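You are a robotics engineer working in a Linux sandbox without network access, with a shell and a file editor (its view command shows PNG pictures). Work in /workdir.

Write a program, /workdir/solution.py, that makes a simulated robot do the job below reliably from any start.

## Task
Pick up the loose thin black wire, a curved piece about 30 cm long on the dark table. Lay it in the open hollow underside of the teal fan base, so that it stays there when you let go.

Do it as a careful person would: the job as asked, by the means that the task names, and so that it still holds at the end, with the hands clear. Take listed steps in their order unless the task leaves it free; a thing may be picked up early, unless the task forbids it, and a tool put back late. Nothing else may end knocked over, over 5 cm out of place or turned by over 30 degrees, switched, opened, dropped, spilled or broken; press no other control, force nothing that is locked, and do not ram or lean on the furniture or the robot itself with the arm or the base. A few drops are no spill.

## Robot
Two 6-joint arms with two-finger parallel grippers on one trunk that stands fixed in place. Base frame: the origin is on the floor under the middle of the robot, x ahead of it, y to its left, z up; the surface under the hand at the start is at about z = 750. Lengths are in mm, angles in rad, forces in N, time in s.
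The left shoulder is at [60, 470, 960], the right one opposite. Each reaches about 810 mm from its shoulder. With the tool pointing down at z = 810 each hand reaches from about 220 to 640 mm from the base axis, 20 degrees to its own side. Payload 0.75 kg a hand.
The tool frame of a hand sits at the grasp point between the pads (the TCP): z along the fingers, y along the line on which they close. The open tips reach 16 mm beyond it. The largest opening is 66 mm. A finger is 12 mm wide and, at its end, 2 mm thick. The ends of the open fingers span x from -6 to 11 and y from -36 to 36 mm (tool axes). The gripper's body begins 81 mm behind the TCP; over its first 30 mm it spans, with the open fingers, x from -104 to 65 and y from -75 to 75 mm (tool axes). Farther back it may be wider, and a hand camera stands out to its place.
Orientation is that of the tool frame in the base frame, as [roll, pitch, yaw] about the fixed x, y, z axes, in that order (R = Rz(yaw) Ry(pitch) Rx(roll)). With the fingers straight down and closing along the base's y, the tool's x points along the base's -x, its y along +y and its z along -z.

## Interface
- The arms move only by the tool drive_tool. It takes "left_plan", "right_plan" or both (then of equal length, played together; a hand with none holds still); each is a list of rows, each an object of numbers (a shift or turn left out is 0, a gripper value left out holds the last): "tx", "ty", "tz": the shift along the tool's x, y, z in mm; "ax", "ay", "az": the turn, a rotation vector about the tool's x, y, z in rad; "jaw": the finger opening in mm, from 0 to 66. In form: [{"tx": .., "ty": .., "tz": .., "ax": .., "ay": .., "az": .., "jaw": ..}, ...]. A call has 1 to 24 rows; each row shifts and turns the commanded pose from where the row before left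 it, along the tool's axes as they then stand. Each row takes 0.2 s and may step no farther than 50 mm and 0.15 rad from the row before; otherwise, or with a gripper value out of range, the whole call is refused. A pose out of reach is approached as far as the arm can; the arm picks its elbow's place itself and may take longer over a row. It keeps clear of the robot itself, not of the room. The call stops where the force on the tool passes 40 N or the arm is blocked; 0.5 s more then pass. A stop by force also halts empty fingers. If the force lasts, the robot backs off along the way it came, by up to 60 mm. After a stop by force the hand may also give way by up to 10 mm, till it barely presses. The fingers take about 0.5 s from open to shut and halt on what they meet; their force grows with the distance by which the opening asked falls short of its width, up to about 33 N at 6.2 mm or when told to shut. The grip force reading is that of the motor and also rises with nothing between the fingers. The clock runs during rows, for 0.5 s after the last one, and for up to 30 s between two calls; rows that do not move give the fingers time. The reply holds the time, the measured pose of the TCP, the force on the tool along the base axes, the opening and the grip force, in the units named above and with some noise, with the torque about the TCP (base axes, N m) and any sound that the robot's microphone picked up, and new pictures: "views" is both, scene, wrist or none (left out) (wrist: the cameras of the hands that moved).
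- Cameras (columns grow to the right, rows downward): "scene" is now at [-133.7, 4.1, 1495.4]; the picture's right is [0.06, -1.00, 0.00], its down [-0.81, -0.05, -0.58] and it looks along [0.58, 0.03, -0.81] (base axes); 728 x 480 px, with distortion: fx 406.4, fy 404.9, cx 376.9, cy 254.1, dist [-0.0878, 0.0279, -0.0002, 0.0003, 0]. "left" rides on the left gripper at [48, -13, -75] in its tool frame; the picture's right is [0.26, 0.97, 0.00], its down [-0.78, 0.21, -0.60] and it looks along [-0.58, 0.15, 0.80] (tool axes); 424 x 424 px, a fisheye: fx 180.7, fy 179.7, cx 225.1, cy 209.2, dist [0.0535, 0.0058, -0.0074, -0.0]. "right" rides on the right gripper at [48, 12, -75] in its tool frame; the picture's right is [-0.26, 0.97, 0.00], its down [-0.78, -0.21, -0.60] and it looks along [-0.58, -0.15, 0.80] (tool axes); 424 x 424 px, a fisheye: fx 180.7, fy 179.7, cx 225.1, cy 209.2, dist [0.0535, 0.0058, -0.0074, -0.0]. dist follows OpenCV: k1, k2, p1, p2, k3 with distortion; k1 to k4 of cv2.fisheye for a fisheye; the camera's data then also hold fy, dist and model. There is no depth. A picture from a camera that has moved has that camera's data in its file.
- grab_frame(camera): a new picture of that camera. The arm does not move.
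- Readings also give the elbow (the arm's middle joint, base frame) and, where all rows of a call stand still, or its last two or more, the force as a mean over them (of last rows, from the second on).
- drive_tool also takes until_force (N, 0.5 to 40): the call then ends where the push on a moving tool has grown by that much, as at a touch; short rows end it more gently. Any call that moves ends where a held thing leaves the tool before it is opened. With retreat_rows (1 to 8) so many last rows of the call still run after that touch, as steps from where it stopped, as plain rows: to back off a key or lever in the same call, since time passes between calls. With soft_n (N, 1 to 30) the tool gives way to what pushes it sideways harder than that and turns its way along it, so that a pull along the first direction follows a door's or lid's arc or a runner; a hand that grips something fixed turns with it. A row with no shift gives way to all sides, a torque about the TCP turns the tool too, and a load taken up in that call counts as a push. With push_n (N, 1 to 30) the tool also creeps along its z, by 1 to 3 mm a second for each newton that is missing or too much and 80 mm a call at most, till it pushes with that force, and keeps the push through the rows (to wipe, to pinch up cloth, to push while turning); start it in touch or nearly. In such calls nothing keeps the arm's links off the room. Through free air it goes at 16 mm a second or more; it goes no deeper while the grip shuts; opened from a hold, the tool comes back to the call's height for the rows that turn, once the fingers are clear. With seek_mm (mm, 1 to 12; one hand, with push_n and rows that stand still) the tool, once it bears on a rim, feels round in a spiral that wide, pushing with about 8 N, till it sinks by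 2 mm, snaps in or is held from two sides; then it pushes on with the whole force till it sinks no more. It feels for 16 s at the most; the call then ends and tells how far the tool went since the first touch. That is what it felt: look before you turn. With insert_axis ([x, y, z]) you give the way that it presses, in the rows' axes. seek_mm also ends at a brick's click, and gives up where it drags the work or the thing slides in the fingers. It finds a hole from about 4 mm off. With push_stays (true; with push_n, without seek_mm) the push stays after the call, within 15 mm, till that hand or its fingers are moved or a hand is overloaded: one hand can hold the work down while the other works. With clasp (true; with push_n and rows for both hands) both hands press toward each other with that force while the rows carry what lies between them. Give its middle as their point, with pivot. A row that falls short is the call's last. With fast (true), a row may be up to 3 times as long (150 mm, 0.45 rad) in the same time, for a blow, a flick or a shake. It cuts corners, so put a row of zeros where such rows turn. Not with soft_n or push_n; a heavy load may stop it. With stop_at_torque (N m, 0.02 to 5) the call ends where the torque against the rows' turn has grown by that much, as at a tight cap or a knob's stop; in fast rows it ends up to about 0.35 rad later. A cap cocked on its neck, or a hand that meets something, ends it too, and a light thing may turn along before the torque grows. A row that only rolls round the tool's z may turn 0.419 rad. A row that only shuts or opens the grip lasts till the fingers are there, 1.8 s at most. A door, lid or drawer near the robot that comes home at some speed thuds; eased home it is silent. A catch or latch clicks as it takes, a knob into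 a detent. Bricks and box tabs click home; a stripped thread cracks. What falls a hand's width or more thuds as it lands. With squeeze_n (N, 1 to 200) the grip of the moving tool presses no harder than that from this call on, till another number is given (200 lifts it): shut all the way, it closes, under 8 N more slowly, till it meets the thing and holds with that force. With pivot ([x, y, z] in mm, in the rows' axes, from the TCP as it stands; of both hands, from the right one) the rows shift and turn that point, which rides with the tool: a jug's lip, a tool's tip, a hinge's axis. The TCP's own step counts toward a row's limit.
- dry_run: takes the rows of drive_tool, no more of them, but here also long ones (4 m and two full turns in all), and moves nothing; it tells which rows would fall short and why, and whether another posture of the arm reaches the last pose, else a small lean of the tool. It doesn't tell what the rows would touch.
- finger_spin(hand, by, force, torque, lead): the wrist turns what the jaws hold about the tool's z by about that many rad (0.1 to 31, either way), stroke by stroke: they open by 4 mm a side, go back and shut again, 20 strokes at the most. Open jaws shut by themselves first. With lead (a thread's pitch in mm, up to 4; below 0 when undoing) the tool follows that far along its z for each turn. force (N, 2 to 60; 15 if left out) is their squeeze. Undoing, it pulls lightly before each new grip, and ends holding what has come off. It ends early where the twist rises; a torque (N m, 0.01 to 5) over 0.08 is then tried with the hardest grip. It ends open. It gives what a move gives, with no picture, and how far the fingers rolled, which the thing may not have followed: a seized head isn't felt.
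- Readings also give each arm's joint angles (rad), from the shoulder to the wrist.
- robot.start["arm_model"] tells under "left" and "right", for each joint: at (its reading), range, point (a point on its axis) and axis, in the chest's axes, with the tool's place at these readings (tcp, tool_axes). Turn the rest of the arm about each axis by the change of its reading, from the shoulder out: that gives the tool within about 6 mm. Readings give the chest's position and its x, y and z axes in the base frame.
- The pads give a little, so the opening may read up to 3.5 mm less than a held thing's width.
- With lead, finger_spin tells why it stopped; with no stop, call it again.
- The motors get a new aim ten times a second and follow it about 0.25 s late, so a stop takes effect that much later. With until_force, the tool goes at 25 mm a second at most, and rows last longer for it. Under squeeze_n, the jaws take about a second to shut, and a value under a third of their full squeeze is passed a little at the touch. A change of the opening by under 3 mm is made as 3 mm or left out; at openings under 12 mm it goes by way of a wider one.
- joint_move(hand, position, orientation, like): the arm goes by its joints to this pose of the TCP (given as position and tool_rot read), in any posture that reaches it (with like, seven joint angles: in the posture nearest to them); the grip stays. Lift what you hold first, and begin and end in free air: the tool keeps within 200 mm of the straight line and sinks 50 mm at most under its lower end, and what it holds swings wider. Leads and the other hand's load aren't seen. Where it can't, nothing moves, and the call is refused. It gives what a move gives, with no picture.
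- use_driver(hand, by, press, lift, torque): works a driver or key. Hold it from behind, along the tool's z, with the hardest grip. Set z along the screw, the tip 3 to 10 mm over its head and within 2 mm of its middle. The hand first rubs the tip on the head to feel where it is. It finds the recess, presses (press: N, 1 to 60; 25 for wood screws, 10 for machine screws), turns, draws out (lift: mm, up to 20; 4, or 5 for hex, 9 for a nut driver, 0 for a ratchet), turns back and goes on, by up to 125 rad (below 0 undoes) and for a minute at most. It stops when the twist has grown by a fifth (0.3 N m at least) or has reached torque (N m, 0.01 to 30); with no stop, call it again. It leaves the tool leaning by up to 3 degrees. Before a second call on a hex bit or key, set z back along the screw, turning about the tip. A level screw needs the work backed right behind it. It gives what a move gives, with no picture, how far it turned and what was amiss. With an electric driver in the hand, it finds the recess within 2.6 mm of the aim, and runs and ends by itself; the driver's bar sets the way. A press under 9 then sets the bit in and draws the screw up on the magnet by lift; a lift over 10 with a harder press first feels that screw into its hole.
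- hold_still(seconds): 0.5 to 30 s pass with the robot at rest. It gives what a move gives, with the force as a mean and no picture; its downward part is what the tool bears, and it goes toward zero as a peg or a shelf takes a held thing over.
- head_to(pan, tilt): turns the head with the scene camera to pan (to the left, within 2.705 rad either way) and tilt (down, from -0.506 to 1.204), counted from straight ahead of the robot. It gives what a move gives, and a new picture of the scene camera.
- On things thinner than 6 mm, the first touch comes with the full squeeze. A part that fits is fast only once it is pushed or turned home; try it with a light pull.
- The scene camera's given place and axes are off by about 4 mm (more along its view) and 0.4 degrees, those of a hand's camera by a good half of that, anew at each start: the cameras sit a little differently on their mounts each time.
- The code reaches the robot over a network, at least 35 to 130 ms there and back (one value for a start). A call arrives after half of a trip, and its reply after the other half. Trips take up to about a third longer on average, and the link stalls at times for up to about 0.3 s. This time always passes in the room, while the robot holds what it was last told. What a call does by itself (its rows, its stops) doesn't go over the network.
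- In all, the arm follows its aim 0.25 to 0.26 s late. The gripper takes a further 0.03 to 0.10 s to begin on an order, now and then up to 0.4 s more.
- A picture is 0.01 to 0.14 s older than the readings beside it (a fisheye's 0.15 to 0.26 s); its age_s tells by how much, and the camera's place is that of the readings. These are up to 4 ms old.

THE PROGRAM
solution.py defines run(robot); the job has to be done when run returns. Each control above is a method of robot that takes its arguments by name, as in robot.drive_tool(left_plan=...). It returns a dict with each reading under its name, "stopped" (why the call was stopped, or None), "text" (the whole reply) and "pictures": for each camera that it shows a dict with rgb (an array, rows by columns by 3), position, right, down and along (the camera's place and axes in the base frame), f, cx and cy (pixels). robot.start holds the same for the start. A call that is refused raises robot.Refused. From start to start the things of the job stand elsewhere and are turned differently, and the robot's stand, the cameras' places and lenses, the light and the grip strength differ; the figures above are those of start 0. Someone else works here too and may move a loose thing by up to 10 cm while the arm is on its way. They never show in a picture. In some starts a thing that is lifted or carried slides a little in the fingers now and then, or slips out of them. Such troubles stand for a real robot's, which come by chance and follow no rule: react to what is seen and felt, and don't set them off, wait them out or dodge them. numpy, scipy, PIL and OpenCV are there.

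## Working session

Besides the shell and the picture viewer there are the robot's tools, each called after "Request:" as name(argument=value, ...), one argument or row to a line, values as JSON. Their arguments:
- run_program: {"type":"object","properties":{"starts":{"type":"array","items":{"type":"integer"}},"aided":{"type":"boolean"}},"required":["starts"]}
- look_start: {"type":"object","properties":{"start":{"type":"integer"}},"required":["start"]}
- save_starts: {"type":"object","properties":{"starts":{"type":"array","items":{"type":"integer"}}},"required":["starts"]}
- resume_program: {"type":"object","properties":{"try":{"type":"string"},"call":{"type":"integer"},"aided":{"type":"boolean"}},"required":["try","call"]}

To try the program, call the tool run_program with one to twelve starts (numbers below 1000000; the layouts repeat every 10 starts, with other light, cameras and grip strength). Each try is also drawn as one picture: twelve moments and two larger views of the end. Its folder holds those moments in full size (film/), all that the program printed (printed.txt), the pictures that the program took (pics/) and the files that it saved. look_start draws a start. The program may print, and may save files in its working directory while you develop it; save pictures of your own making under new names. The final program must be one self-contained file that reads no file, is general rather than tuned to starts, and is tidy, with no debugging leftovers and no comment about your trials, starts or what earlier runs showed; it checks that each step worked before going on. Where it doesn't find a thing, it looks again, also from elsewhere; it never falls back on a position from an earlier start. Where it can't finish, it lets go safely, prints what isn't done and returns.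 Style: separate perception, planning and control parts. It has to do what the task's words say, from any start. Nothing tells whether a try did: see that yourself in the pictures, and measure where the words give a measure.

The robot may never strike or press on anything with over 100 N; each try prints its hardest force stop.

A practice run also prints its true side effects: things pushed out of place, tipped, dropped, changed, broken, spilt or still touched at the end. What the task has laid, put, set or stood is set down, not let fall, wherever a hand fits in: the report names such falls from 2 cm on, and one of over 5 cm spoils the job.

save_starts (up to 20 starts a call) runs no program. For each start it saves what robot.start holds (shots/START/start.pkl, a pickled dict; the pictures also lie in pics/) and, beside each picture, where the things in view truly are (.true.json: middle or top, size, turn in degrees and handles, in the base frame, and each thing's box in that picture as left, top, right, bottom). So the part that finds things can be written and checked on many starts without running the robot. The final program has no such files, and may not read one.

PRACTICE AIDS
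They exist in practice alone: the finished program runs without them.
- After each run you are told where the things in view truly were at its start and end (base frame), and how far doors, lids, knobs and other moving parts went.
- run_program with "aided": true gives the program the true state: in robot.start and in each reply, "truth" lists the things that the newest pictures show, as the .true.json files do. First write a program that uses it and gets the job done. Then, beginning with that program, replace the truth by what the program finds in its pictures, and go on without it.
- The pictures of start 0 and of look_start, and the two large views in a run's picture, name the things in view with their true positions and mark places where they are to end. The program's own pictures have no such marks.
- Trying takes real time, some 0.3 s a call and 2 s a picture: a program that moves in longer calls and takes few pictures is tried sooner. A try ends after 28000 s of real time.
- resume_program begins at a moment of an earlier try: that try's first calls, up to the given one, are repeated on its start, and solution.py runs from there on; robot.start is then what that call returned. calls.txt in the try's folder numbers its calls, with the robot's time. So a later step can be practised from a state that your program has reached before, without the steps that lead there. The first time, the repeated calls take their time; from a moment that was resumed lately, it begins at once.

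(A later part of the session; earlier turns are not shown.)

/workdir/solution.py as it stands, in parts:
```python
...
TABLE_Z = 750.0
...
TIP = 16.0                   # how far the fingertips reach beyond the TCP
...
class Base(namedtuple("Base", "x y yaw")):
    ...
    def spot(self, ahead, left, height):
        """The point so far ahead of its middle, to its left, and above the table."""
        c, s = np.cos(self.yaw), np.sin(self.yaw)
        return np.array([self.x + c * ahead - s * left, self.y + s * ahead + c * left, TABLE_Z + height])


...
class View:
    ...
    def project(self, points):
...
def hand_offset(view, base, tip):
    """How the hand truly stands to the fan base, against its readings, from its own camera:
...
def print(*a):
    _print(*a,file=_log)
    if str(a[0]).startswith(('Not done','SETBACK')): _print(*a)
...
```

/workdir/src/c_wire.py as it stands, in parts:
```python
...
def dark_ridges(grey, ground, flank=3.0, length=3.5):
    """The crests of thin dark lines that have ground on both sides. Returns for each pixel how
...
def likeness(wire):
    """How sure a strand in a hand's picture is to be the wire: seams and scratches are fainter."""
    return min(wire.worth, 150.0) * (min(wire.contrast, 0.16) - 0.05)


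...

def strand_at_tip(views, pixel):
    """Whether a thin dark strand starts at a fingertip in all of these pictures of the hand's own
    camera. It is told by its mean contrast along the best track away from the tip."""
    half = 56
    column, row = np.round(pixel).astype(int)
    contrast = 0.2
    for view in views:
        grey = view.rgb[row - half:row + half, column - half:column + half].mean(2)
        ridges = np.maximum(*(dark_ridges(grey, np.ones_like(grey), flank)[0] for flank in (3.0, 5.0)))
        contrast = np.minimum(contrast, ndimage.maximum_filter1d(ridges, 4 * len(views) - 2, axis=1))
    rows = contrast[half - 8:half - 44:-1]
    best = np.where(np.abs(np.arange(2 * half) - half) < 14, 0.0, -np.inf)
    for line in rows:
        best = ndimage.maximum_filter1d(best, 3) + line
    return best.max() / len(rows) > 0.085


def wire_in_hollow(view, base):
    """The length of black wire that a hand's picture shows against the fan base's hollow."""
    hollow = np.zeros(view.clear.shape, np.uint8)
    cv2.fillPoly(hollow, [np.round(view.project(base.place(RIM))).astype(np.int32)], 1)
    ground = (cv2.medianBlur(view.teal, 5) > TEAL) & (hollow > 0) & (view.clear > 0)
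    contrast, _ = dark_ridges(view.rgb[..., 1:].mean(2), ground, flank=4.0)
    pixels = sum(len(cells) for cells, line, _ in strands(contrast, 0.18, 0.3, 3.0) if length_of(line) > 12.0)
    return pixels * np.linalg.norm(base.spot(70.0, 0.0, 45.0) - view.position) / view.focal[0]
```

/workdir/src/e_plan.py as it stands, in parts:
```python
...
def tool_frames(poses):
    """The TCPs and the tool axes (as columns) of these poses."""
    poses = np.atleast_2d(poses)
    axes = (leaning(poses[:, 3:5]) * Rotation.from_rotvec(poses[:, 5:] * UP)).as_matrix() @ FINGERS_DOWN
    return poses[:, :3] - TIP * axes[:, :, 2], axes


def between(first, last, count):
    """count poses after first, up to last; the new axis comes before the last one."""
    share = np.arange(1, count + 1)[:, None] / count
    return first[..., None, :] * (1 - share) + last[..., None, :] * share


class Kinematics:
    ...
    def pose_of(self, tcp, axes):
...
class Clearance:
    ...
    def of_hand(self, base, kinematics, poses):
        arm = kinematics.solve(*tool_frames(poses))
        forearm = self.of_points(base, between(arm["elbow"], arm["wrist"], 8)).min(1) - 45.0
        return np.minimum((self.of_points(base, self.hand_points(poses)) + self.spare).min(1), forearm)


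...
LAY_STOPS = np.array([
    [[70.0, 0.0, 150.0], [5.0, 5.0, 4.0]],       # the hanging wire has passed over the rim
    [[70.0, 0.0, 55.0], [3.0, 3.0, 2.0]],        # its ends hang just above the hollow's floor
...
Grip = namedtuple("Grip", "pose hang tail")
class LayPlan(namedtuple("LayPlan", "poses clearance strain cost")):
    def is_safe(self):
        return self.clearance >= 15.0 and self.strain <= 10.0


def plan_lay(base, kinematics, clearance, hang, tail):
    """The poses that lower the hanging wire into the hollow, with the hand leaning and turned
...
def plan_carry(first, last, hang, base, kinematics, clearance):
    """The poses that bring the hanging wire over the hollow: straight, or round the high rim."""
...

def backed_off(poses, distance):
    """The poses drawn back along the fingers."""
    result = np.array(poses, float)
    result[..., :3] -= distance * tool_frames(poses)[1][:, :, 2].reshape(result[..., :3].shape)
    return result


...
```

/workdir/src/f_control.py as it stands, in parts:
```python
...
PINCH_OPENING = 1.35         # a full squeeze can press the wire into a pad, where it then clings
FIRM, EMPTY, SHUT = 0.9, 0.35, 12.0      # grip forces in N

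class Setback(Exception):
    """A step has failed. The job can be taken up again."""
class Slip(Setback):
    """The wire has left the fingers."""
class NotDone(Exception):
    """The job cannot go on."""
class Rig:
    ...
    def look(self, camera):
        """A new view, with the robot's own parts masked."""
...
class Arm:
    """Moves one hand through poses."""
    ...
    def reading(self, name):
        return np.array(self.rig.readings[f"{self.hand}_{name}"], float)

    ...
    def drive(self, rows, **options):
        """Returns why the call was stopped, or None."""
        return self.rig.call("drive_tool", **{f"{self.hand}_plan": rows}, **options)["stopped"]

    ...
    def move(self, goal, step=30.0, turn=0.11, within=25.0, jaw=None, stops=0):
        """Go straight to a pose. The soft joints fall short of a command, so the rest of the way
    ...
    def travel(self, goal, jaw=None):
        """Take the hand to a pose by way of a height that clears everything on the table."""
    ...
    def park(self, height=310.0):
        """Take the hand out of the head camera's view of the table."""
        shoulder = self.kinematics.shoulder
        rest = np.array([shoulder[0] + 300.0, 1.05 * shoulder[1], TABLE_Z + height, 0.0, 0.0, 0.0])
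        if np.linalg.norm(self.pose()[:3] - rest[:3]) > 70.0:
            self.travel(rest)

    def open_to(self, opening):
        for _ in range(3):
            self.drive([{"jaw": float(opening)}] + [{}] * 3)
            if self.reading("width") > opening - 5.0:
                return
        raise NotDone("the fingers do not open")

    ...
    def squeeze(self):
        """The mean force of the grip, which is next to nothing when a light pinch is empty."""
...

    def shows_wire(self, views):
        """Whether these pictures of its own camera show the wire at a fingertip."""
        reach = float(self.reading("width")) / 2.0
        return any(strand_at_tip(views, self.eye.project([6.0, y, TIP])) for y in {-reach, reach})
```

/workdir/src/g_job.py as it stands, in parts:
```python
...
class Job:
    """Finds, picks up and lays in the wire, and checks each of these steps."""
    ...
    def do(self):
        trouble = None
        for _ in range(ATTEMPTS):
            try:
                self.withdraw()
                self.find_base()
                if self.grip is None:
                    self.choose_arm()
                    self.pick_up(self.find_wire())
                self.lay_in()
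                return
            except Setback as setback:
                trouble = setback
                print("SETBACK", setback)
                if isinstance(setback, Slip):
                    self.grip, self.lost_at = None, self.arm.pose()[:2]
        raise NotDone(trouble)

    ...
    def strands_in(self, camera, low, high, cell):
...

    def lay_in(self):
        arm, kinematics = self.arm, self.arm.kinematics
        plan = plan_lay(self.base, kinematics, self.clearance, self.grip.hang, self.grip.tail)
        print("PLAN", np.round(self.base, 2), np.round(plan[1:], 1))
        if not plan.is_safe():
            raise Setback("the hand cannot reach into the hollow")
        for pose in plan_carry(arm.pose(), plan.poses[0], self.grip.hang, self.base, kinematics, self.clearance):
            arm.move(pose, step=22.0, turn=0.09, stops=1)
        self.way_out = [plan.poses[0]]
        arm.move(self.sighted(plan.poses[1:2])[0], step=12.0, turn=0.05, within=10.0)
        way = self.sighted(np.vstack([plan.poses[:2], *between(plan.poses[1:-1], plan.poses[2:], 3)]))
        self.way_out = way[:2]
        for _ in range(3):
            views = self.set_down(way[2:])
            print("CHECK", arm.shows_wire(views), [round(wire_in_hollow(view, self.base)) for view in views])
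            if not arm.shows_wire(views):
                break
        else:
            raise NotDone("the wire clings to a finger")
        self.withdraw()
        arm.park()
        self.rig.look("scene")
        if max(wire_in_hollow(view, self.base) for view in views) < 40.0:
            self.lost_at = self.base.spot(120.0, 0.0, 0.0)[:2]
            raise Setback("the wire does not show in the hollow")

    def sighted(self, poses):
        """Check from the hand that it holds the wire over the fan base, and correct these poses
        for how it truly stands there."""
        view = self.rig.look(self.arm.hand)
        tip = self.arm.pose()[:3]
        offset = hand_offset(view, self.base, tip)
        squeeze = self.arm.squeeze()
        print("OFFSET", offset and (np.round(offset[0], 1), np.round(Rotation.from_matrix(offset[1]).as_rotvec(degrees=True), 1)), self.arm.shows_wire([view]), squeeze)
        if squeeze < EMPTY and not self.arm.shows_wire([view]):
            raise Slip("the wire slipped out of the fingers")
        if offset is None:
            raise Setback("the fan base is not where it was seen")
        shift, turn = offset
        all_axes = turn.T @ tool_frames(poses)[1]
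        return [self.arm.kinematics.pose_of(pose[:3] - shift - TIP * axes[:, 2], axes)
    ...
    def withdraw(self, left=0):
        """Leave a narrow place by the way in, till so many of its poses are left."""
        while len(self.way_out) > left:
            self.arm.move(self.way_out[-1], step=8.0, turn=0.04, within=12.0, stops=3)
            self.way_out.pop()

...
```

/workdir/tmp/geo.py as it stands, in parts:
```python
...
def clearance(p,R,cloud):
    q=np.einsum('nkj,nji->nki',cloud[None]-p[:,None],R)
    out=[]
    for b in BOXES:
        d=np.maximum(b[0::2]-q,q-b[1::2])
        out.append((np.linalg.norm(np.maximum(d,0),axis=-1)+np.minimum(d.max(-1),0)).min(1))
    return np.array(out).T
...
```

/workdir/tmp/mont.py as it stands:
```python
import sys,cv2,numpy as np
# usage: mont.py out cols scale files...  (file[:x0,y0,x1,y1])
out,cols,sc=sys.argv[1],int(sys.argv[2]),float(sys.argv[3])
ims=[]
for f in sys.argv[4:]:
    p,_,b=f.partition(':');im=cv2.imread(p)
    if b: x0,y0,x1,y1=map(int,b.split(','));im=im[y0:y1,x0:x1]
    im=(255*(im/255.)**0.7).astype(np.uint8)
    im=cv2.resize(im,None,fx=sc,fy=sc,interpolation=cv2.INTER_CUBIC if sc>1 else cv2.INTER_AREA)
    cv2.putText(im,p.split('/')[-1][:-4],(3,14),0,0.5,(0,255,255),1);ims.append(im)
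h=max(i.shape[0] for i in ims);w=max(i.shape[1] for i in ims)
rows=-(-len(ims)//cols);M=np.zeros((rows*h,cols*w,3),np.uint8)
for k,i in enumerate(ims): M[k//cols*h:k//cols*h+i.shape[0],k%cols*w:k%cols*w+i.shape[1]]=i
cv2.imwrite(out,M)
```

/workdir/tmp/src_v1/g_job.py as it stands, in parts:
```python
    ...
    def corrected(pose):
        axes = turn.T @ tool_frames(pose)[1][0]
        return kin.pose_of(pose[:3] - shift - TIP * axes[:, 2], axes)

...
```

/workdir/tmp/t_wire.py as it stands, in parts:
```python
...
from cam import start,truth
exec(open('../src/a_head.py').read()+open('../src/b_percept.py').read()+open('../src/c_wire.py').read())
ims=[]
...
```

View /workdir/tmp/m.png

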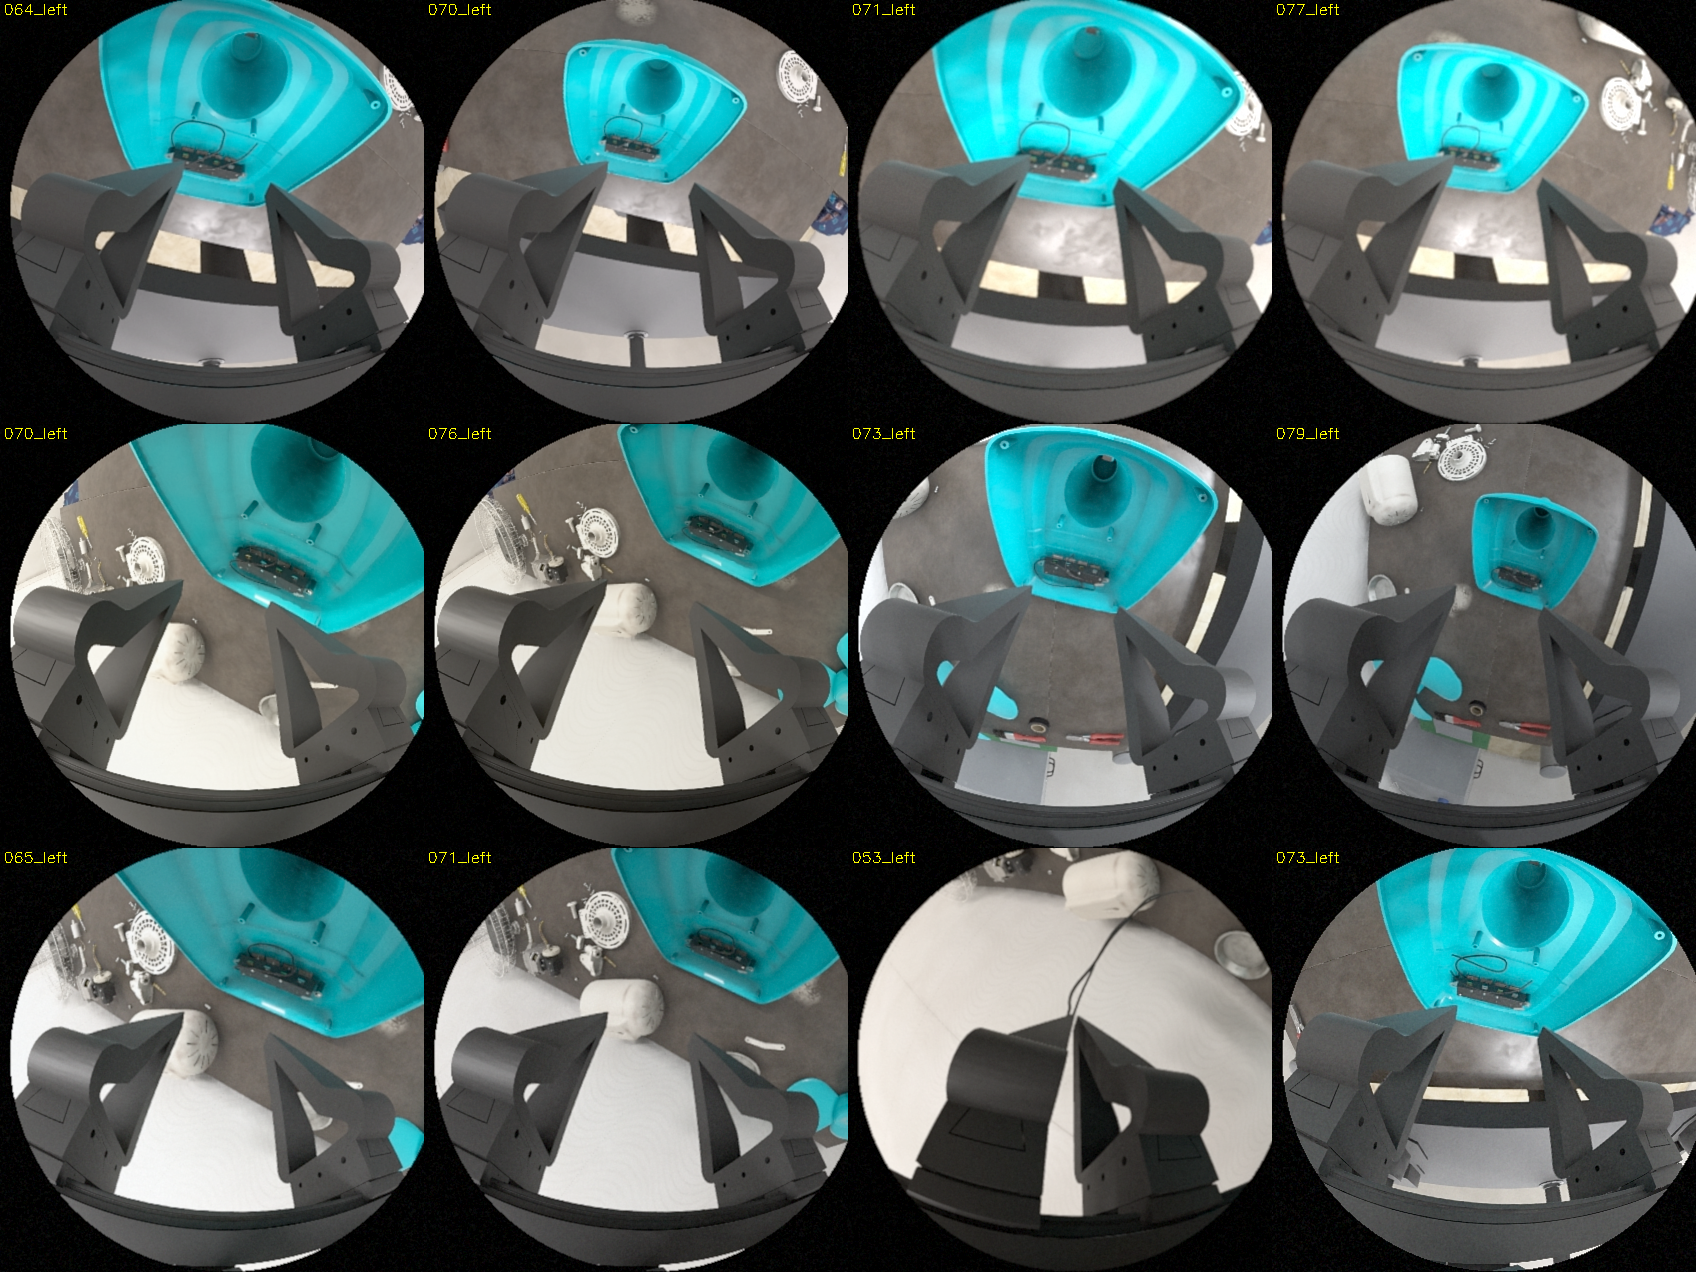

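```bash
cd /workdir/runs && python3 ../tmp/mont.py ../tmp/m.png 3 3 018_start76/pics/070_left.png:200,80,360,200 018_start77/pics/073_left.png:145,85,305,205 018_start79/pics/065_left.png:200,60,360,180 018_start76/pics/061_left.png:150,60,310,180 018_start77/pics/063_left.png:145,65,305,185 018_start79/pics/056_left.png:150,60,310,180; grep -n "def sighted" -A22 ../tmp/src_v2/g_job.py; for r in 012_start10 012_start14; do grep OFFSET $r/log.txt; done; grep OFFSET 01[3-7]_start*[04]/log.txt | cut -c1-150; grep WIRES 018_start76/log.txt | head -20
```

```text
174:    def sighted(self, poses):
175-        """Check from the hand that it holds the wire over the fan base, and correct these poses
176-        for how it truly stands there."""
177-        view = self.rig.look(self.arm.hand)
178-        tip = self.arm.pose()[:3]
179-        offset = hand_offset(view, self.base, tip)
180-        print("OFFSET", offset and (np.round(offset[0], 1), np.round(Rotation.from_matrix(offset[1]).as_rotvec(degrees=True), 1)), self.arm.shows_wire(view))
181-        show(view.moved(tip, *offset) if offset else view, [], self.base)
182-        if not self.arm.shows_wire(view):
183-            raise Setback("the wire is not in the fingers")
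184-        if offset is None:
185-            raise Setback("the fan base is not where it was seen")
186-        shift, turn = offset
187-        all_axes = turn.T @ tool_frames(poses)[1]
188-        return [self.arm.kinematics.pose_of(pose[:3] - shift - TIP * axes[:, 2], axes)
189-                for pose, axes in zip(poses, all_axes)]
190-
191-    # ---- Getting clear ---------------------------------------------------------------
192-
193-    def withdraw(self):
194-        """Leave a narrow place by the way in."""
195-        while self.way_out:
196-            self.arm.move(self.way_out[-1], step=8.0, turn=0.04, within=12.0, stops=3)
OFFSET (array([-2.2,  0.7, -2. ]), array([ 0.7, -0.1, -0.3])) True
OFFSET (array([-3.4, -0.1,  0.9]), array([ 1. , -1. , -0.2])) True
OFFSET (array([-2.7, 10.2, -5.7]), array([0.6, 2. , 0.6])) True
OFFSET (array([-1.3, 10.1, -3.1]), array([0.7, 1.9, 0.8])) True
016_start64/log.txt:OFFSET (array([-2.1,  6. , -7.9]), array([0.6, 1.1, 0.4])) True
016_start64/log.txt:OFFSET (array([ 2.1,  0.9, -6.7]), array([0.8, 1.3, 0.4])) False
WIRES 1 ['143/143/0.12', '70/70/0.11', '36/27/0.06', '27/26/0.06']
WIRES 2 ['334/301/0.19', '28/28/0.08', '21/5/0.14', '17/17/0.04']
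WIRES 3 ['22/22/0.08', '51/9/0.07', '7/7/0.04', '16/1/0.07']
WIRES 4 ['77/55/0.06', '52/52/0.06', '77/30/0.08', '30/30/0.05']
WIRES 5 ['67/51/0.06', '37/37/0.06', '157/5/0.17', '12/12/0.05']
WIRES 6 ['92/35/0.08', '21/21/0.06', '22/22/0.05', '21/21/0.05']
WIRES 7 ['64/64/0.08', '95/46/0.08', '39/33/0.06', '68/22/0.06']
WIRES 8 ['198/106/0.09', '86/22/0.08', '24/12/0.07', '22/6/0.15']
WIRES 9 ['63/53/0.07', '59/27/0.12', '62/15/0.06', '21/21/0.04']
WIRES 10 ['44/33/0.07', '25/15/0.06', '12/12/0.04', '8/3/0.05']
WIRES 11 ['80/66/0.06', '80/54/0.05', '24/24/0.04', '14/14/0.04']
WIRES 12 ['64/33/0.05', '51/30/0.05', '23/23/0.04', '24/6/0.16']
WIRES 13 ['86/73/0.12', '106/104/0.08', '47/11/0.06', '91/10/0.06']
WIRES 14 ['173/162/0.07', '40/40/0.05', '47/12/0.16', '49/32/0.05']
WIRES 15 ['198/61/0.06', '59/25/0.05', '52/11/0.07', '16/7/0.06']
WIRES 16 ['89/73/0.08', '96/72/0.06', '14/14/0.04', '11/11/0.04']
WIRES 17 ['144/139/0.09', '57/7/0.07', '11/11/0.04', '12/8/0.05']
WIRES 18 ['37/37/0.08', '43/35/0.08', '36/36/0.06', '47/11/0.07']
WIRES 19 ['29/25/0.05', '12/9/0.05', '9/9/0.04', '36/4/0.07']
WIRES 20 ['31/25/0.06', '21/21/0.06', '20/20/0.05', '19/19/0.05']
```

View /workdir/tmp/m.png

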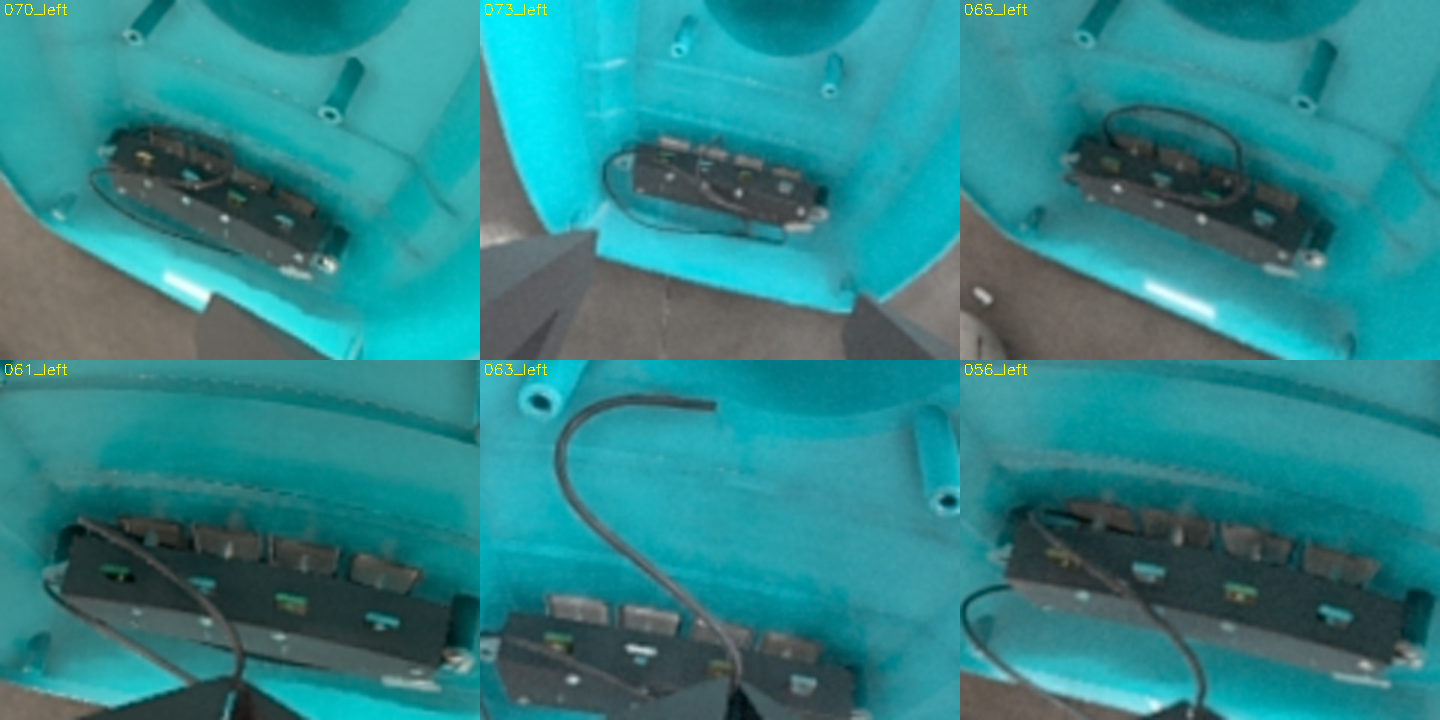

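```bash
cd /workdir/tmp && cat lib.py t6.py; grep -B3 -A1 "TRUE look 9" ../runs/018_start70/log.txt | cut -c1-200; grep -B2 "^OFFSET" ../runs/012_start10/log.txt | grep "t=" | cut -c1-150;  grep -B3 "^OFFSET" ../runs/016_start64/log.txt | grep "t=" | cut -c1-150
```

```text
import glob as _g
exec(''.join(open(f).read() for f in sorted(_g.glob('/workdir/src/[a-f]_*.py'))))
from cam import start,truth,load
import time,glob,sys,os
np.set_printoptions(suppress=True,linewidth=200,precision=2)
LAY={0:(562,151,-7),1:(535,103,172),2:(474,188,-176),3:(547,140,-176),4:(544,145,-11),5:(481,188,166),6:(476,138,-7),7:(428,46,83),8:(473,180,-89),9:(516,193,3)}
def lay(k): x,y,a=LAY[k%10];return Base(x,y,np.radians(a))
from lib import *
import sys,time
from multiprocessing import Pool
B={0:(562,151,-7),4:(544,145,-11),9:(516,193,3),3:(547,140,-176),7:(428,46,83),8:(473,180,-89)}
st=start(0); kin=Kinematics(st,'left'); cl=Clearance()
def job(a):
    k,j,hang,tail=a; r=np.random.default_rng(j); x,y,w=B[k]
    b=Base(x+r.uniform(-10,10),y+r.uniform(-10,10),np.radians(w+r.uniform(-2,2)))
    t=time.time();p=plan_lay(b,kin,cl,hang,tail)
    Q=Rotation.from_euler('z',b.yaw).as_matrix();loc=(p.poses[:,:3]-[b.x,b.y,750])@Q
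    return a,p.clearance,p.strain,p.cost,loc,time.time()-t
jobs=[(k,j,h,t) for k in B for h in (200,315) for t in (1,-1) for j in range(6 if k in(0,4) else 2)]
with Pool(8) as P: R=P.map(job,jobs)
for key in sorted({(a[0],a[2],a[3]) for a in jobs}):
    r=[x for x in R if (x[0][0],x[0][2],x[0][3])==key]
    print(key,'clear',[int(x[1]) for x in r],'strain',int(max(x[2] for x in r)),'cost',int(np.mean([x[3] for x in r])),np.mean([x[4] for x in r],0).round().astype(int)[1:].tolist(),round(r[0][5],1))
PLAN [572.32 151.42   6.16] [ 20.4   0.  179.4]
  t=64.7 l n=20 [664.06, 326.15, 1106.41, -0.6, 0.5, -0.77] F=[-25.3, 2.0, -10.3] w=1.6 g=1.8  
  t=67.1 l n=9 [654.3, 142.16, 1099.36, -0.91, 0.61, -0.15] F=[-8.2, 4.3, 0.7] w=1.6 g=2.2  
TRUE look 9 left [660.0, 132.0, 1020.0] local [100, -7, 270] [[114, -15, 281], [94, 20, 183], [81, -5, 332], [114, -17, 264]] 348.0 base [562.0, 151.0, 785.0] -7.0
  t=68.0 l n=1 [654.32, 141.88, 1099.48, -0.91, 0.61, -0.15] F=[-7.7, 4.4, -0.3] w=1.6 g=1.4  
  t=39.0 l n=9 [621.94, 143.85, 1082.85, -0.78, 0.49, -0.13] F=[21.9, -10.5, 6.9] w=0.0 g=23.0  
  t=42.1 l n=2 [617.27, 142.33, 1006.1, -0.62, 0.4, -0.12] F=[-21.7, 12.0, -6.5] w=0.0 g=22.8  
  t=44.8 l n=19 [643.48, 309.39, 1107.49, -0.49, 0.48, 0.2] F=[-26.0, 2.5, -11.6] w=1.5 g=1.1  
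  t=47.2 l n=9 [616.24, 128.18, 1077.34, -0.71, 0.59, -0.1] F=[16.8, -7.2, 4.2] w=1.5 g=0.8  
  t=49.1 l n=6 [610.96, 121.82, 1028.64, -0.61, 0.57, -0.07] F=[-4.4, 2.0, 1.2] w=1.5 g=0.7  
  t=50.1 l n=2 [609.26, 120.61, 1002.18, -0.55, 0.55, -0.08] F=[-20.1, 9.8, -5.2] w=1.5 g=0.4  
```

```bash
cd /workdir && cp -r src tmp/src_v3 && python3 - <<'EOF'
import re
p='src/c_wire.py';s=open(p).read()
a=s.index('def strand_at_tip');b=s.index('def wire_in_hollow')
s=s[:a]+'''def strand_at_tip(grey, pixel):
    """How plainly a thin dark strand starts at a fingertip in a picture of the hand's own camera:
    its mean contrast along the best track away from the tip."""
    half = 56
    column, row = np.round(pixel).astype(int)
    grey = grey[row - half:row + half, column - half:column + half]
    ridges = np.maximum(*(dark_ridges(grey, np.ones_like(grey), flank)[0] for flank in (3.0, 5.0)))
    rows = ndimage.maximum_filter1d(np.minimum(ridges, 0.2), 2, axis=1)[half - 8:half - 44:-1]
    best = np.where(np.abs(np.arange(2 * half) - half) < 14, 0.0, -np.inf)
    for line in rows:
        best = ndimage.maximum_filter1d(best, 3) + line
    return best.max() / len(rows)


def change(before, after):
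    """A grey picture that is even wherever two pictures from the same place are alike."""
    return 100.0 * (after.rgb.mean(2) + 10.0) / (before.rgb.mean(2) + 10.0)


'''+s[b:]
open(p,'w').write(s)

p='src/f_control.py';s=open(p).read()
a=s.index('    def shows_wire')
s=s[:a]+'''    def shows_wire(self, grey):
        """Whether this picture of its own camera shows the wire at a fingertip."""
        reach = float(self.reading("width")) / 2.0
        print("TIPS", [round(strand_at_tip(grey, self.eye.project([6.0, y, TIP])), 3) for y in (-reach, reach)])
        return any(strand_at_tip(grey, self.eye.project([6.0, y, TIP])) > 0.085 for y in (-reach, reach))

'''
open(p,'w').write(s)

p='src/e_plan.py';s=open(p).read()
s=s.replace("[[70.0, 0.0, 150.0], [5.0, 5.0, 4.0]], ","[[64.0, 0.0, 150.0], [14.0, 5.0, 4.0]],")
s=s.replace('''def backed_off(''','''def corrected(poses, offset, kinematics):
    """The poses to command so that a hand which stands off its readings truly takes these."""
    shift, turn = offset
    return [kinematics.pose_of(pose[:3] - shift - TIP * axes[:, 2], axes)
            for pose, axes in zip(poses, turn.T @ tool_frames(poses)[1])]


def backed_off(''')
open(p,'w').write(s)

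p='src/g_job.py';s=open(p).read()
a=s.index('    def lay_in');b=s.index('    # ---- Getting clear')
s=s[:a]+'''    def lay_in(self):
        arm, kinematics = self.arm, self.arm.kinematics
        plan = plan_lay(self.base, kinematics, self.clearance, self.grip.hang, self.grip.tail)
        print("PLAN", np.round(self.base, 2), np.round(plan[1:], 1))
        if not plan.is_safe():
            raise Setback("the hand cannot reach into the hollow")
        for pose in plan_carry(arm.pose(), plan.poses[0], self.grip.hang, self.base, kinematics, self.clearance):
            arm.move(pose, step=22.0, turn=0.09, stops=1)
        way = self.approach(plan.poses)
        for _ in range(3):
            if self.set_down(way):
                return
            way = way[-4:]
        raise NotDone("the wire clings to a finger")

    def approach(self, stops):
        """Come down over the hollow till the hand's camera has confirmed where it is.
        Returns the rest of the way, corrected for how the hand truly stands."""
        arm, kinematics = self.arm, self.arm.kinematics
        self.way_out = [stops[0]]
        offset = self.sight()
        way = between(stops[1:-1], stops[2:], 3).reshape(-1, 6)
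        pose = stops[1] if offset is None else corrected(stops[1:2], offset, kinematics)[0]
        for k, gap in enumerate(self.clearance.of_hand(self.base, kinematics, way[:3])):
            arm.move(pose, step=12.0, turn=0.05, within=10.0)
            self.way_out.append(pose)
            offset = self.sight()
            if offset is not None:
                return corrected(way[k:], offset, kinematics)
            if gap < 55.0:
                break
            pose = way[k]
        raise Setback("the fan base is not where it was seen")

    def sight(self):
        """Check that the fingers still hold the wire. Returns how the hand stands to the fan base,
        or None if its camera does not show that."""
        view = self.rig.look(self.arm.hand)
        offset = hand_offset(view, self.base, self.arm.pose()[:3])
        print("OFFSET", offset and (np.round(offset[0], 1), np.round(Rotation.from_matrix(offset[1]).as_rotvec(degrees=True), 1)))
        if self.arm.squeeze() < EMPTY and not self.arm.shows_wire(view.rgb.mean(2)):
            raise Slip("the wire slipped out of the fingers")
        return offset

    def set_down(self, way):
        """Lower the wire along these poses, let go and come up a little. Returns whether the wire
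        has left the fingers: one that clings to a finger moves with it as they open wider."""
        arm, depth = self.arm, len(self.way_out) + len(way) - 4
        with suppress(Slip):
            for pose in way:
                arm.move(pose, step=6.0, turn=0.03, within=9.0, jaw=None if self.grip else RELEASE_OPENING)
                self.way_out.append(pose)
        self.rig.look(arm.hand)
        arm.open_to(RELEASE_OPENING)
        self.grip = None
        self.withdraw(depth)
        before = self.rig.look(arm.hand)
        arm.open_to(50.0)
        return not arm.shows_wire(change(before, self.rig.look(arm.hand)))

    def inspect(self):
        """Get clear, and check that the wire lies in the hollow and not beside the fan base."""
        middle = self.base.spot(60.0, 0.0, 0.0)
        view, beside = self.strands_in(self.arm.hand, middle - 220.0, middle + 220.0, 1.2)
        inside = wire_in_hollow(self.rig.look(self.arm.hand), self.base)
        self.withdraw()
        self.arm.park()
        beside += self.strands_in("scene", (170.0, -700.0), (760.0, 700.0), 1.8)[1]
        print("CHECK", inside, [(round(likeness(w), 1), np.round(w.line.mean(0)[:2]).tolist()) for w in sorted(beside, key=likeness)[::-1][:3]])

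'''+s[b:]
s=s.replace('''                self.lay_in()
                return''','''                self.lay_in()
                self.inspect()
                return''')
open(p,'w').write(s)
p='src/f_control.py';s=open(p).read()
s=s.replace("FIRM, EMPTY, SHUT =","RELEASE_OPENING = 16.0\nFIRM, EMPTY, SHUT =")
open(p,'w').write(s)
EOF
cat > tmp/hook_empty.py <<'EOF'
def _nopick(self,wire):
    self.grip=Grip(self.arm.pose(),185.0,-1)
    self.arm.drive([{"jaw":3.0}]*4)
    self.arm.travel(np.array([270.,250.,TABLE_Z+325,0,0,-1.5]))
Job.pick_up=_nopick
Job.find_wire=lambda self:None
Arm.squeeze=lambda self:2.0
EOF
sh tmp/build.sh; cat tmp/hook_empty.py >> solution.py; python3 -m py_compile solution.py && echo ok
```

```text
ok
```

Request:
run_program(
  starts=[80,81,82,84,86,87,88,89],
  aided=true,
)

```text
start 80: the program ran to its end; ended at 63 s after 35 calls; force stops 0; side effects: none; picture: runs/019_start80/film.png
truly, at the start (base frame, mm): black wire middle [250.0, 233.0, 751.0]; fan base middle [562.0, 151.0, 785.0], turned -7.0 degrees; yellow screwdriver middle [574.0, -418.0, 758.0], turned -51.0 degrees; capacitor middle [619.0, -442.0, 761.0], turned -14.0 degrees; pliers middle [321.0, 642.0, 758.0], turned 0.0 degrees; guard nut middle [703.0, -525.0, 757.0], turned -90.0 degrees; insulating tape middle [490.0, 610.0, 759.0], turned -90.0 degrees; bottom plate middle [721.0, -642.0, 798.0], turned -83.0 degrees; rear guard middle [704.0, -687.0, 815.0], turned -90.0 degrees
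truly, at the end (base frame, mm): black wire middle [250.0, 233.0, 751.0]; fan base middle [562.0, 151.0, 785.0], turned -7.0 degrees; yellow screwdriver middle [574.0, -418.0, 758.0], turned -51.0 degrees; pliers middle [321.0, 642.0, 758.0], turned 0.0 degrees; capacitor middle [619.0, -442.0, 761.0], turned -14.0 degrees; insulating tape middle [490.0, 610.0, 759.0], turned -90.0 degrees; capacitor lead middle [679.0, -454.0, 755.0]; capacitor lead middle [678.0, -436.0, 755.0]; guard nut middle [703.0, -525.0, 757.0], turned -90.0 degrees; white motor lead middle [700.0, -334.0, 762.0]; yellow motor lead middle [698.0, -333.0, 758.0]; blue motor lead middle [700.0, -339.0, 754.0]; paint brush middle [560.0, 705.0, 757.0], turned 7.0 degrees; bottom plate middle [721.0, -642.0, 798.0], turned -83.0 degrees; rear guard middle [704.0, -687.0, 815.0], turned -90.0 degrees
truly, parts that move: low key slides from 0 (shut) to 6 (open) mm: -0 at the start, -0 to -0 on the way, -0 at the end; off key slides from 0 (shut) to 6 (open) mm: -0 at the start, -0 to -0 on the way, -0 at the end; medium key slides from 0 (shut) to 6 (open) mm: -0 at the start, -0 to -0 on the way, -0 at the end; high key slides from 0 (shut) to 6 (open) mm: -0 at the start, -0 to -0 on the way, -0 at the end

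start 81: the program ran to its end; ended at 69 s after 35 calls; force stops 0; side effects: none; picture: runs/019_start81/film.png
truly, at the start (base frame, mm): black wire middle [300.0, 183.0, 751.0]; fan base middle [535.0, 103.0, 785.0], turned 172.0 degrees; speed switch middle [449.0, 119.0, 789.0], turned 172.0 degrees
truly, at the end (base frame, mm): black wire middle [300.0, 183.0, 751.0]; fan base middle [535.0, 103.0, 785.0], turned 172.0 degrees; pliers middle [371.0, 592.0, 758.0], turned 0.0 degrees; insulating tape middle [540.0, 560.0, 759.0], turned -90.0 degrees; yellow screwdriver middle [624.0, -468.0, 758.0], turned -51.0 degrees; paint brush middle [610.0, 655.0, 757.0], turned 7.0 degrees; capacitor middle [669.0, -492.0, 761.0], turned -14.0 degrees
truly, parts that move: medium key slides from 0 (shut) to 6 (open) mm: -0 at the start, -0 to -0 on the way, -0 at the end; low key slides from 0 (shut) to 6 (open) mm: -0 at the start, -0 to -0 on the way, -0 at the end; high key slides from 0 (shut) to 6 (open) mm: -0 at the start, -0 to -0 on the way, -0 at the end; off key slides from 0 (shut) to 6 (open) mm: -0 at the start, -0 to -0 on the way, -0 at the end

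start 82: the program ran to its end; ended at 80 s after 47 calls; force stops 0; side effects: none; picture: runs/019_start82/film.png
truly, at the start (base frame, mm): black wire middle [300.0, 233.0, 751.0]; fan base middle [474.0, 188.0, 785.0], turned -176.0 degrees; yellow screwdriver middle [624.0, -418.0, 758.0], turned -51.0 degrees; pliers middle [371.0, 642.0, 758.0], turned 0.0 degrees; capacitor middle [669.0, -442.0, 761.0], turned -14.0 degrees; speed switch middle [387.0, 186.0, 789.0], turned -176.0 degrees; insulating tape middle [540.0, 610.0, 759.0], turned -90.0 degrees
truly, at the end (base frame, mm): black wire middle [300.0, 233.0, 751.0]; fan base middle [474.0, 188.0, 785.0], turned -176.0 degrees; pliers middle [371.0, 642.0, 758.0], turned 0.0 degrees; yellow screwdriver middle [624.0, -418.0, 758.0], turned -51.0 degrees; insulating tape middle [540.0, 610.0, 759.0], turned -90.0 degrees; capacitor middle [669.0, -442.0, 761.0], turned -14.0 degrees; high key middle [398.0, 215.0, 770.0], slid to -0.0 (shut 0.0, open 6.0); speed switch middle [387.0, 186.0, 789.0], turned -176.0 degrees; medium key middle [400.0, 196.0, 770.0], slid to -0.0 (shut 0.0, open 6.0); low key middle [401.0, 178.0, 770.0], slid to -0.0 (shut 0.0, open 6.0)
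truly, parts that move: low key slides from 0 (shut) to 6 (open) mm: -0 at the start, -0 to -0 on the way, -0 at the end; medium key slides from 0 (shut) to 6 (open) mm: -0 at the start, -0 to -0 on the way, -0 at the end; off key slides from 0 (shut) to 6 (open) mm: -0 at the start, -0 to -0 on the way, -0 at the end; high key slides from 0 (shut) to 6 (open) mm: -0 at the start, -0 to -0 on the way, -0 at the end

start 84: the program ran to its end; ended at 100 s after 63 calls; force stops 0; side effects: none; picture: runs/019_start84/film.png
truly, at the start (base frame, mm): black wire middle [250.0, 233.0, 751.0]; fan base middle [544.0, 145.0, 785.0], turned -11.0 degrees; yellow screwdriver middle [574.0, -418.0, 758.0], turned -51.0 degrees; capacitor middle [619.0, -442.0, 761.0], turned -14.0 degrees; guard nut middle [703.0, -525.0, 757.0], turned -90.0 degrees; white motor lead middle [700.0, -334.0, 762.0]; bottom plate middle [721.0, -642.0, 798.0], turned -83.0 degrees; rear guard middle [704.0, -687.0, 815.0], turned -90.0 degrees; swing knob middle [616.0, -185.0, 758.0], turned -95.0 degrees
truly, at the end (base frame, mm): black wire middle [250.0, 233.0, 751.0]; fan base middle [544.0, 145.0, 785.0], turned -11.0 degrees; yellow screwdriver middle [574.0, -418.0, 758.0], turned -51.0 degrees; pliers middle [321.0, 642.0, 758.0], turned 0.0 degrees; capacitor middle [619.0, -442.0, 761.0], turned -14.0 degrees; insulating tape middle [490.0, 610.0, 759.0], turned -90.0 degrees; capacitor lead middle [678.0, -436.0, 755.0]; guard nut middle [703.0, -525.0, 757.0], turned -90.0 degrees; white motor lead middle [700.0, -334.0, 762.0]; yellow motor lead middle [698.0, -333.0, 758.0]; blue motor lead middle [700.0, -339.0, 754.0]; paint brush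 middle [560.0, 705.0, 757.0], turned 7.0 degrees; bottom plate middle [721.0, -642.0, 798.0], turned -83.0 degrees; rear guard middle [704.0, -687.0, 815.0], turned -90.0 degrees; swing knob middle [616.0, -185.0, 758.0], turned -95.0 degrees
truly, parts that move: off key slides from 0 (shut) to 6 (open) mm: -0 at the start, -0 to -0 on the way, -0 at the end; low key slides from 0 (shut) to 6 (open) mm: -0 at the start, -0 to -0 on the way, -0 at the end; medium key slides from 0 (shut) to 6 (open) mm: -0 at the start, -0 to -0 on the way, -0 at the end; high key slides from 0 (shut) to 6 (open) mm: -0 at the start, -0 to -0 on the way, -0 at the end
Not done: the wire is not known to lie in the fan base, because the wire clings to a finger.

start 86: the program ran to its end; ended at 103 s after 62 calls; force stops 0; side effects: none; picture: runs/019_start86/film.png
truly, at the start (base frame, mm): black wire middle [250.0, 183.0, 751.0]; fan base middle [476.0, 138.0, 785.0], turned -7.0 degrees; pliers middle [321.0, 592.0, 758.0], turned 0.0 degrees
truly, at the end (base frame, mm): black wire middle [250.0, 183.0, 751.0]; fan base middle [476.0, 138.0, 785.0], turned -7.0 degrees; pliers middle [321.0, 592.0, 758.0], turned 0.0 degrees; insulating tape middle [490.0, 560.0, 759.0], turned -90.0 degrees; yellow screwdriver middle [574.0, -468.0, 758.0], turned -51.0 degrees; capacitor middle [619.0, -492.0, 761.0], turned -14.0 degrees; paint brush middle [560.0, 655.0, 757.0], turned 7.0 degrees
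truly, parts that move: low key slides from 0 (shut) to 6 (open) mm: -0 at the start, -0 to -0 on the way, -0 at the end; off key slides from 0 (shut) to 6 (open) mm: -0 at the start, -0 to -0 on the way, -0 at the end; medium key slides from 0 (shut) to 6 (open) mm: -0 at the start, -0 to -0 on the way, -0 at the end; high key slides from 0 (shut) to 6 (open) mm: -0 at the start, -0 to -0 on the way, -0 at the end
Not done: the wire is not known to lie in the fan base, because the wire clings to a finger.

start 87: the program ran to its end; ended at 68 s after 35 calls; force stops 0; side effects: none; picture: runs/019_start87/film.png
truly, at the start (base frame, mm): black wire middle [250.0, 183.0, 751.0]; fan base middle [428.0, 46.0, 785.0], turned 83.0 degrees; speed switch middle [442.0, 132.0, 789.0], turned 83.0 degrees; insulating tape middle [490.0, 560.0, 759.0], turned -90.0 degrees; pliers middle [321.0, 592.0, 758.0], turned 0.0 degrees
truly, at the end (base frame, mm): black wire middle [250.0, 183.0, 751.0]; fan base middle [428.0, 46.0, 785.0], turned 83.0 degrees; pliers middle [321.0, 592.0, 758.0], turned 0.0 degrees; insulating tape middle [490.0, 560.0, 759.0], turned -90.0 degrees; yellow screwdriver middle [574.0, -468.0, 758.0], turned -51.0 degrees; capacitor middle [619.0, -492.0, 761.0], turned -14.0 degrees; paint brush middle [560.0, 655.0, 757.0], turned 7.0 degrees
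truly, parts that move: low key slides from 0 (shut) to 6 (open) mm: -0 at the start, -0 to -0 on the way, -0 at the end; medium key slides from 0 (shut) to 6 (open) mm: -0 at the start, -0 to -0 on the way, -0 at the end; off key slides from 0 (shut) to 6 (open) mm: -0 at the start, -0 to -0 on the way, -0 at the end; high key slides from 0 (shut) to 6 (open) mm: -0 at the start, -0 to -0 on the way, -0 at the end

start 88: the program ran to its end; ended at 61 s after 34 calls; force stops 0; side effects: none; picture: runs/019_start88/film.png
truly, at the start (base frame, mm): black wire middle [250.0, 283.0, 751.0]; fan base middle [473.0, 180.0, 785.0], turned -89.0 degrees; speed switch middle [471.0, 93.0, 789.0], turned -89.0 degrees; insulating tape middle [490.0, 660.0, 759.0], turned -90.0 degrees; pliers middle [321.0, 692.0, 758.0], turned 0.0 degrees; front cover middle [628.0, -44.0, 765.0], turned -74.0 degrees
truly, at the end (base frame, mm): black wire middle [250.0, 283.0, 751.0]; fan base middle [473.0, 180.0, 785.0], turned -89.0 degrees; pliers middle [321.0, 692.0, 758.0], turned 0.0 degrees; insulating tape middle [490.0, 660.0, 759.0], turned -90.0 degrees; yellow screwdriver middle [574.0, -368.0, 758.0], turned -51.0 degrees; capacitor middle [619.0, -392.0, 761.0], turned -14.0 degrees
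truly, parts that move: medium key slides from 0 (shut) to 6 (open) mm: -0 at the start, -0 to -0 on the way, -0 at the end; low key slides from 0 (shut) to 6 (open) mm: -0 at the start, -0 to -0 on the way, -0 at the end; high key slides from 0 (shut) to 6 (open) mm: -0 at the start, -0 to -0 on the way, -0 at the end; off key slides from 0 (shut) to 6 (open) mm: -0 at the start, -0 to -0 on the way, -0 at the end; crank wheel turns from 0 (shut) to 360 (open) degrees: 0 at the start, 0 to 0 on the way, 0 at the end

start 89: the program ran to its end; ended at 64 s after 34 calls; force stops 0; side effects: none; picture: runs/019_start89/film.png
truly, at the start (base frame, mm): black wire middle [250.0, 283.0, 751.0]; fan base middle [516.0, 193.0, 785.0], turned 3.0 degrees; yellow screwdriver middle [574.0, -368.0, 758.0], turned -51.0 degrees; capacitor middle [619.0, -392.0, 761.0], turned -14.0 degrees; capacitor lead middle [678.0, -386.0, 755.0]; guard nut middle [703.0, -475.0, 757.0], turned -90.0 degrees; rear guard middle [704.0, -637.0, 815.0], turned -90.0 degrees; bottom plate middle [721.0, -592.0, 798.0], turned -83.0 degrees; pliers middle [321.0, 692.0, 758.0], turned 0.0 degrees; front guard middle [704.0, -637.0, 786.0], turned -90.0 degrees; white motor lead middle [700.0, -284.0, 762.0]
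truly, at the end (base frame, mm): black wire middle [250.0, 283.0, 751.0]; fan base middle [516.0, 193.0, 785.0], turned 3.0 degrees; yellow screwdriver middle [574.0, -368.0, 758.0], turned -51.0 degrees; capacitor middle [619.0, -392.0, 761.0], turned -14.0 degrees; pliers middle [321.0, 692.0, 758.0], turned 0.0 degrees; insulating tape middle [490.0, 660.0, 759.0], turned -90.0 degrees; capacitor lead middle [678.0, -386.0, 755.0]; guard nut middle [703.0, -475.0, 757.0], turned -90.0 degrees; rear guard middle [704.0, -637.0, 815.0], turned -90.0 degrees; bottom plate middle [721.0, -592.0, 798.0], turned -83.0 degrees; front guard middle [704.0, -637.0, 786.0], turned -90.0 degrees; white motor lead middle [700.0, -284.0, 762.0]
truly, parts that move: high key slides from 0 (shut) to 6 (open) mm: -0 at the start, -0 to -0 on the way, -0 at the end; low key slides from 0 (shut) to 6 (open) mm: -0 at the start, -0 to -0 on the way, -0 at the end; off key slides from 0 (shut) to 6 (open) mm: -0 at the start, -0 to -0 on the way, -0 at the end; medium key slides from 0 (shut) to 6 (open) mm: -0 at the start, -0 to -0 on the way, -0 at the end
```

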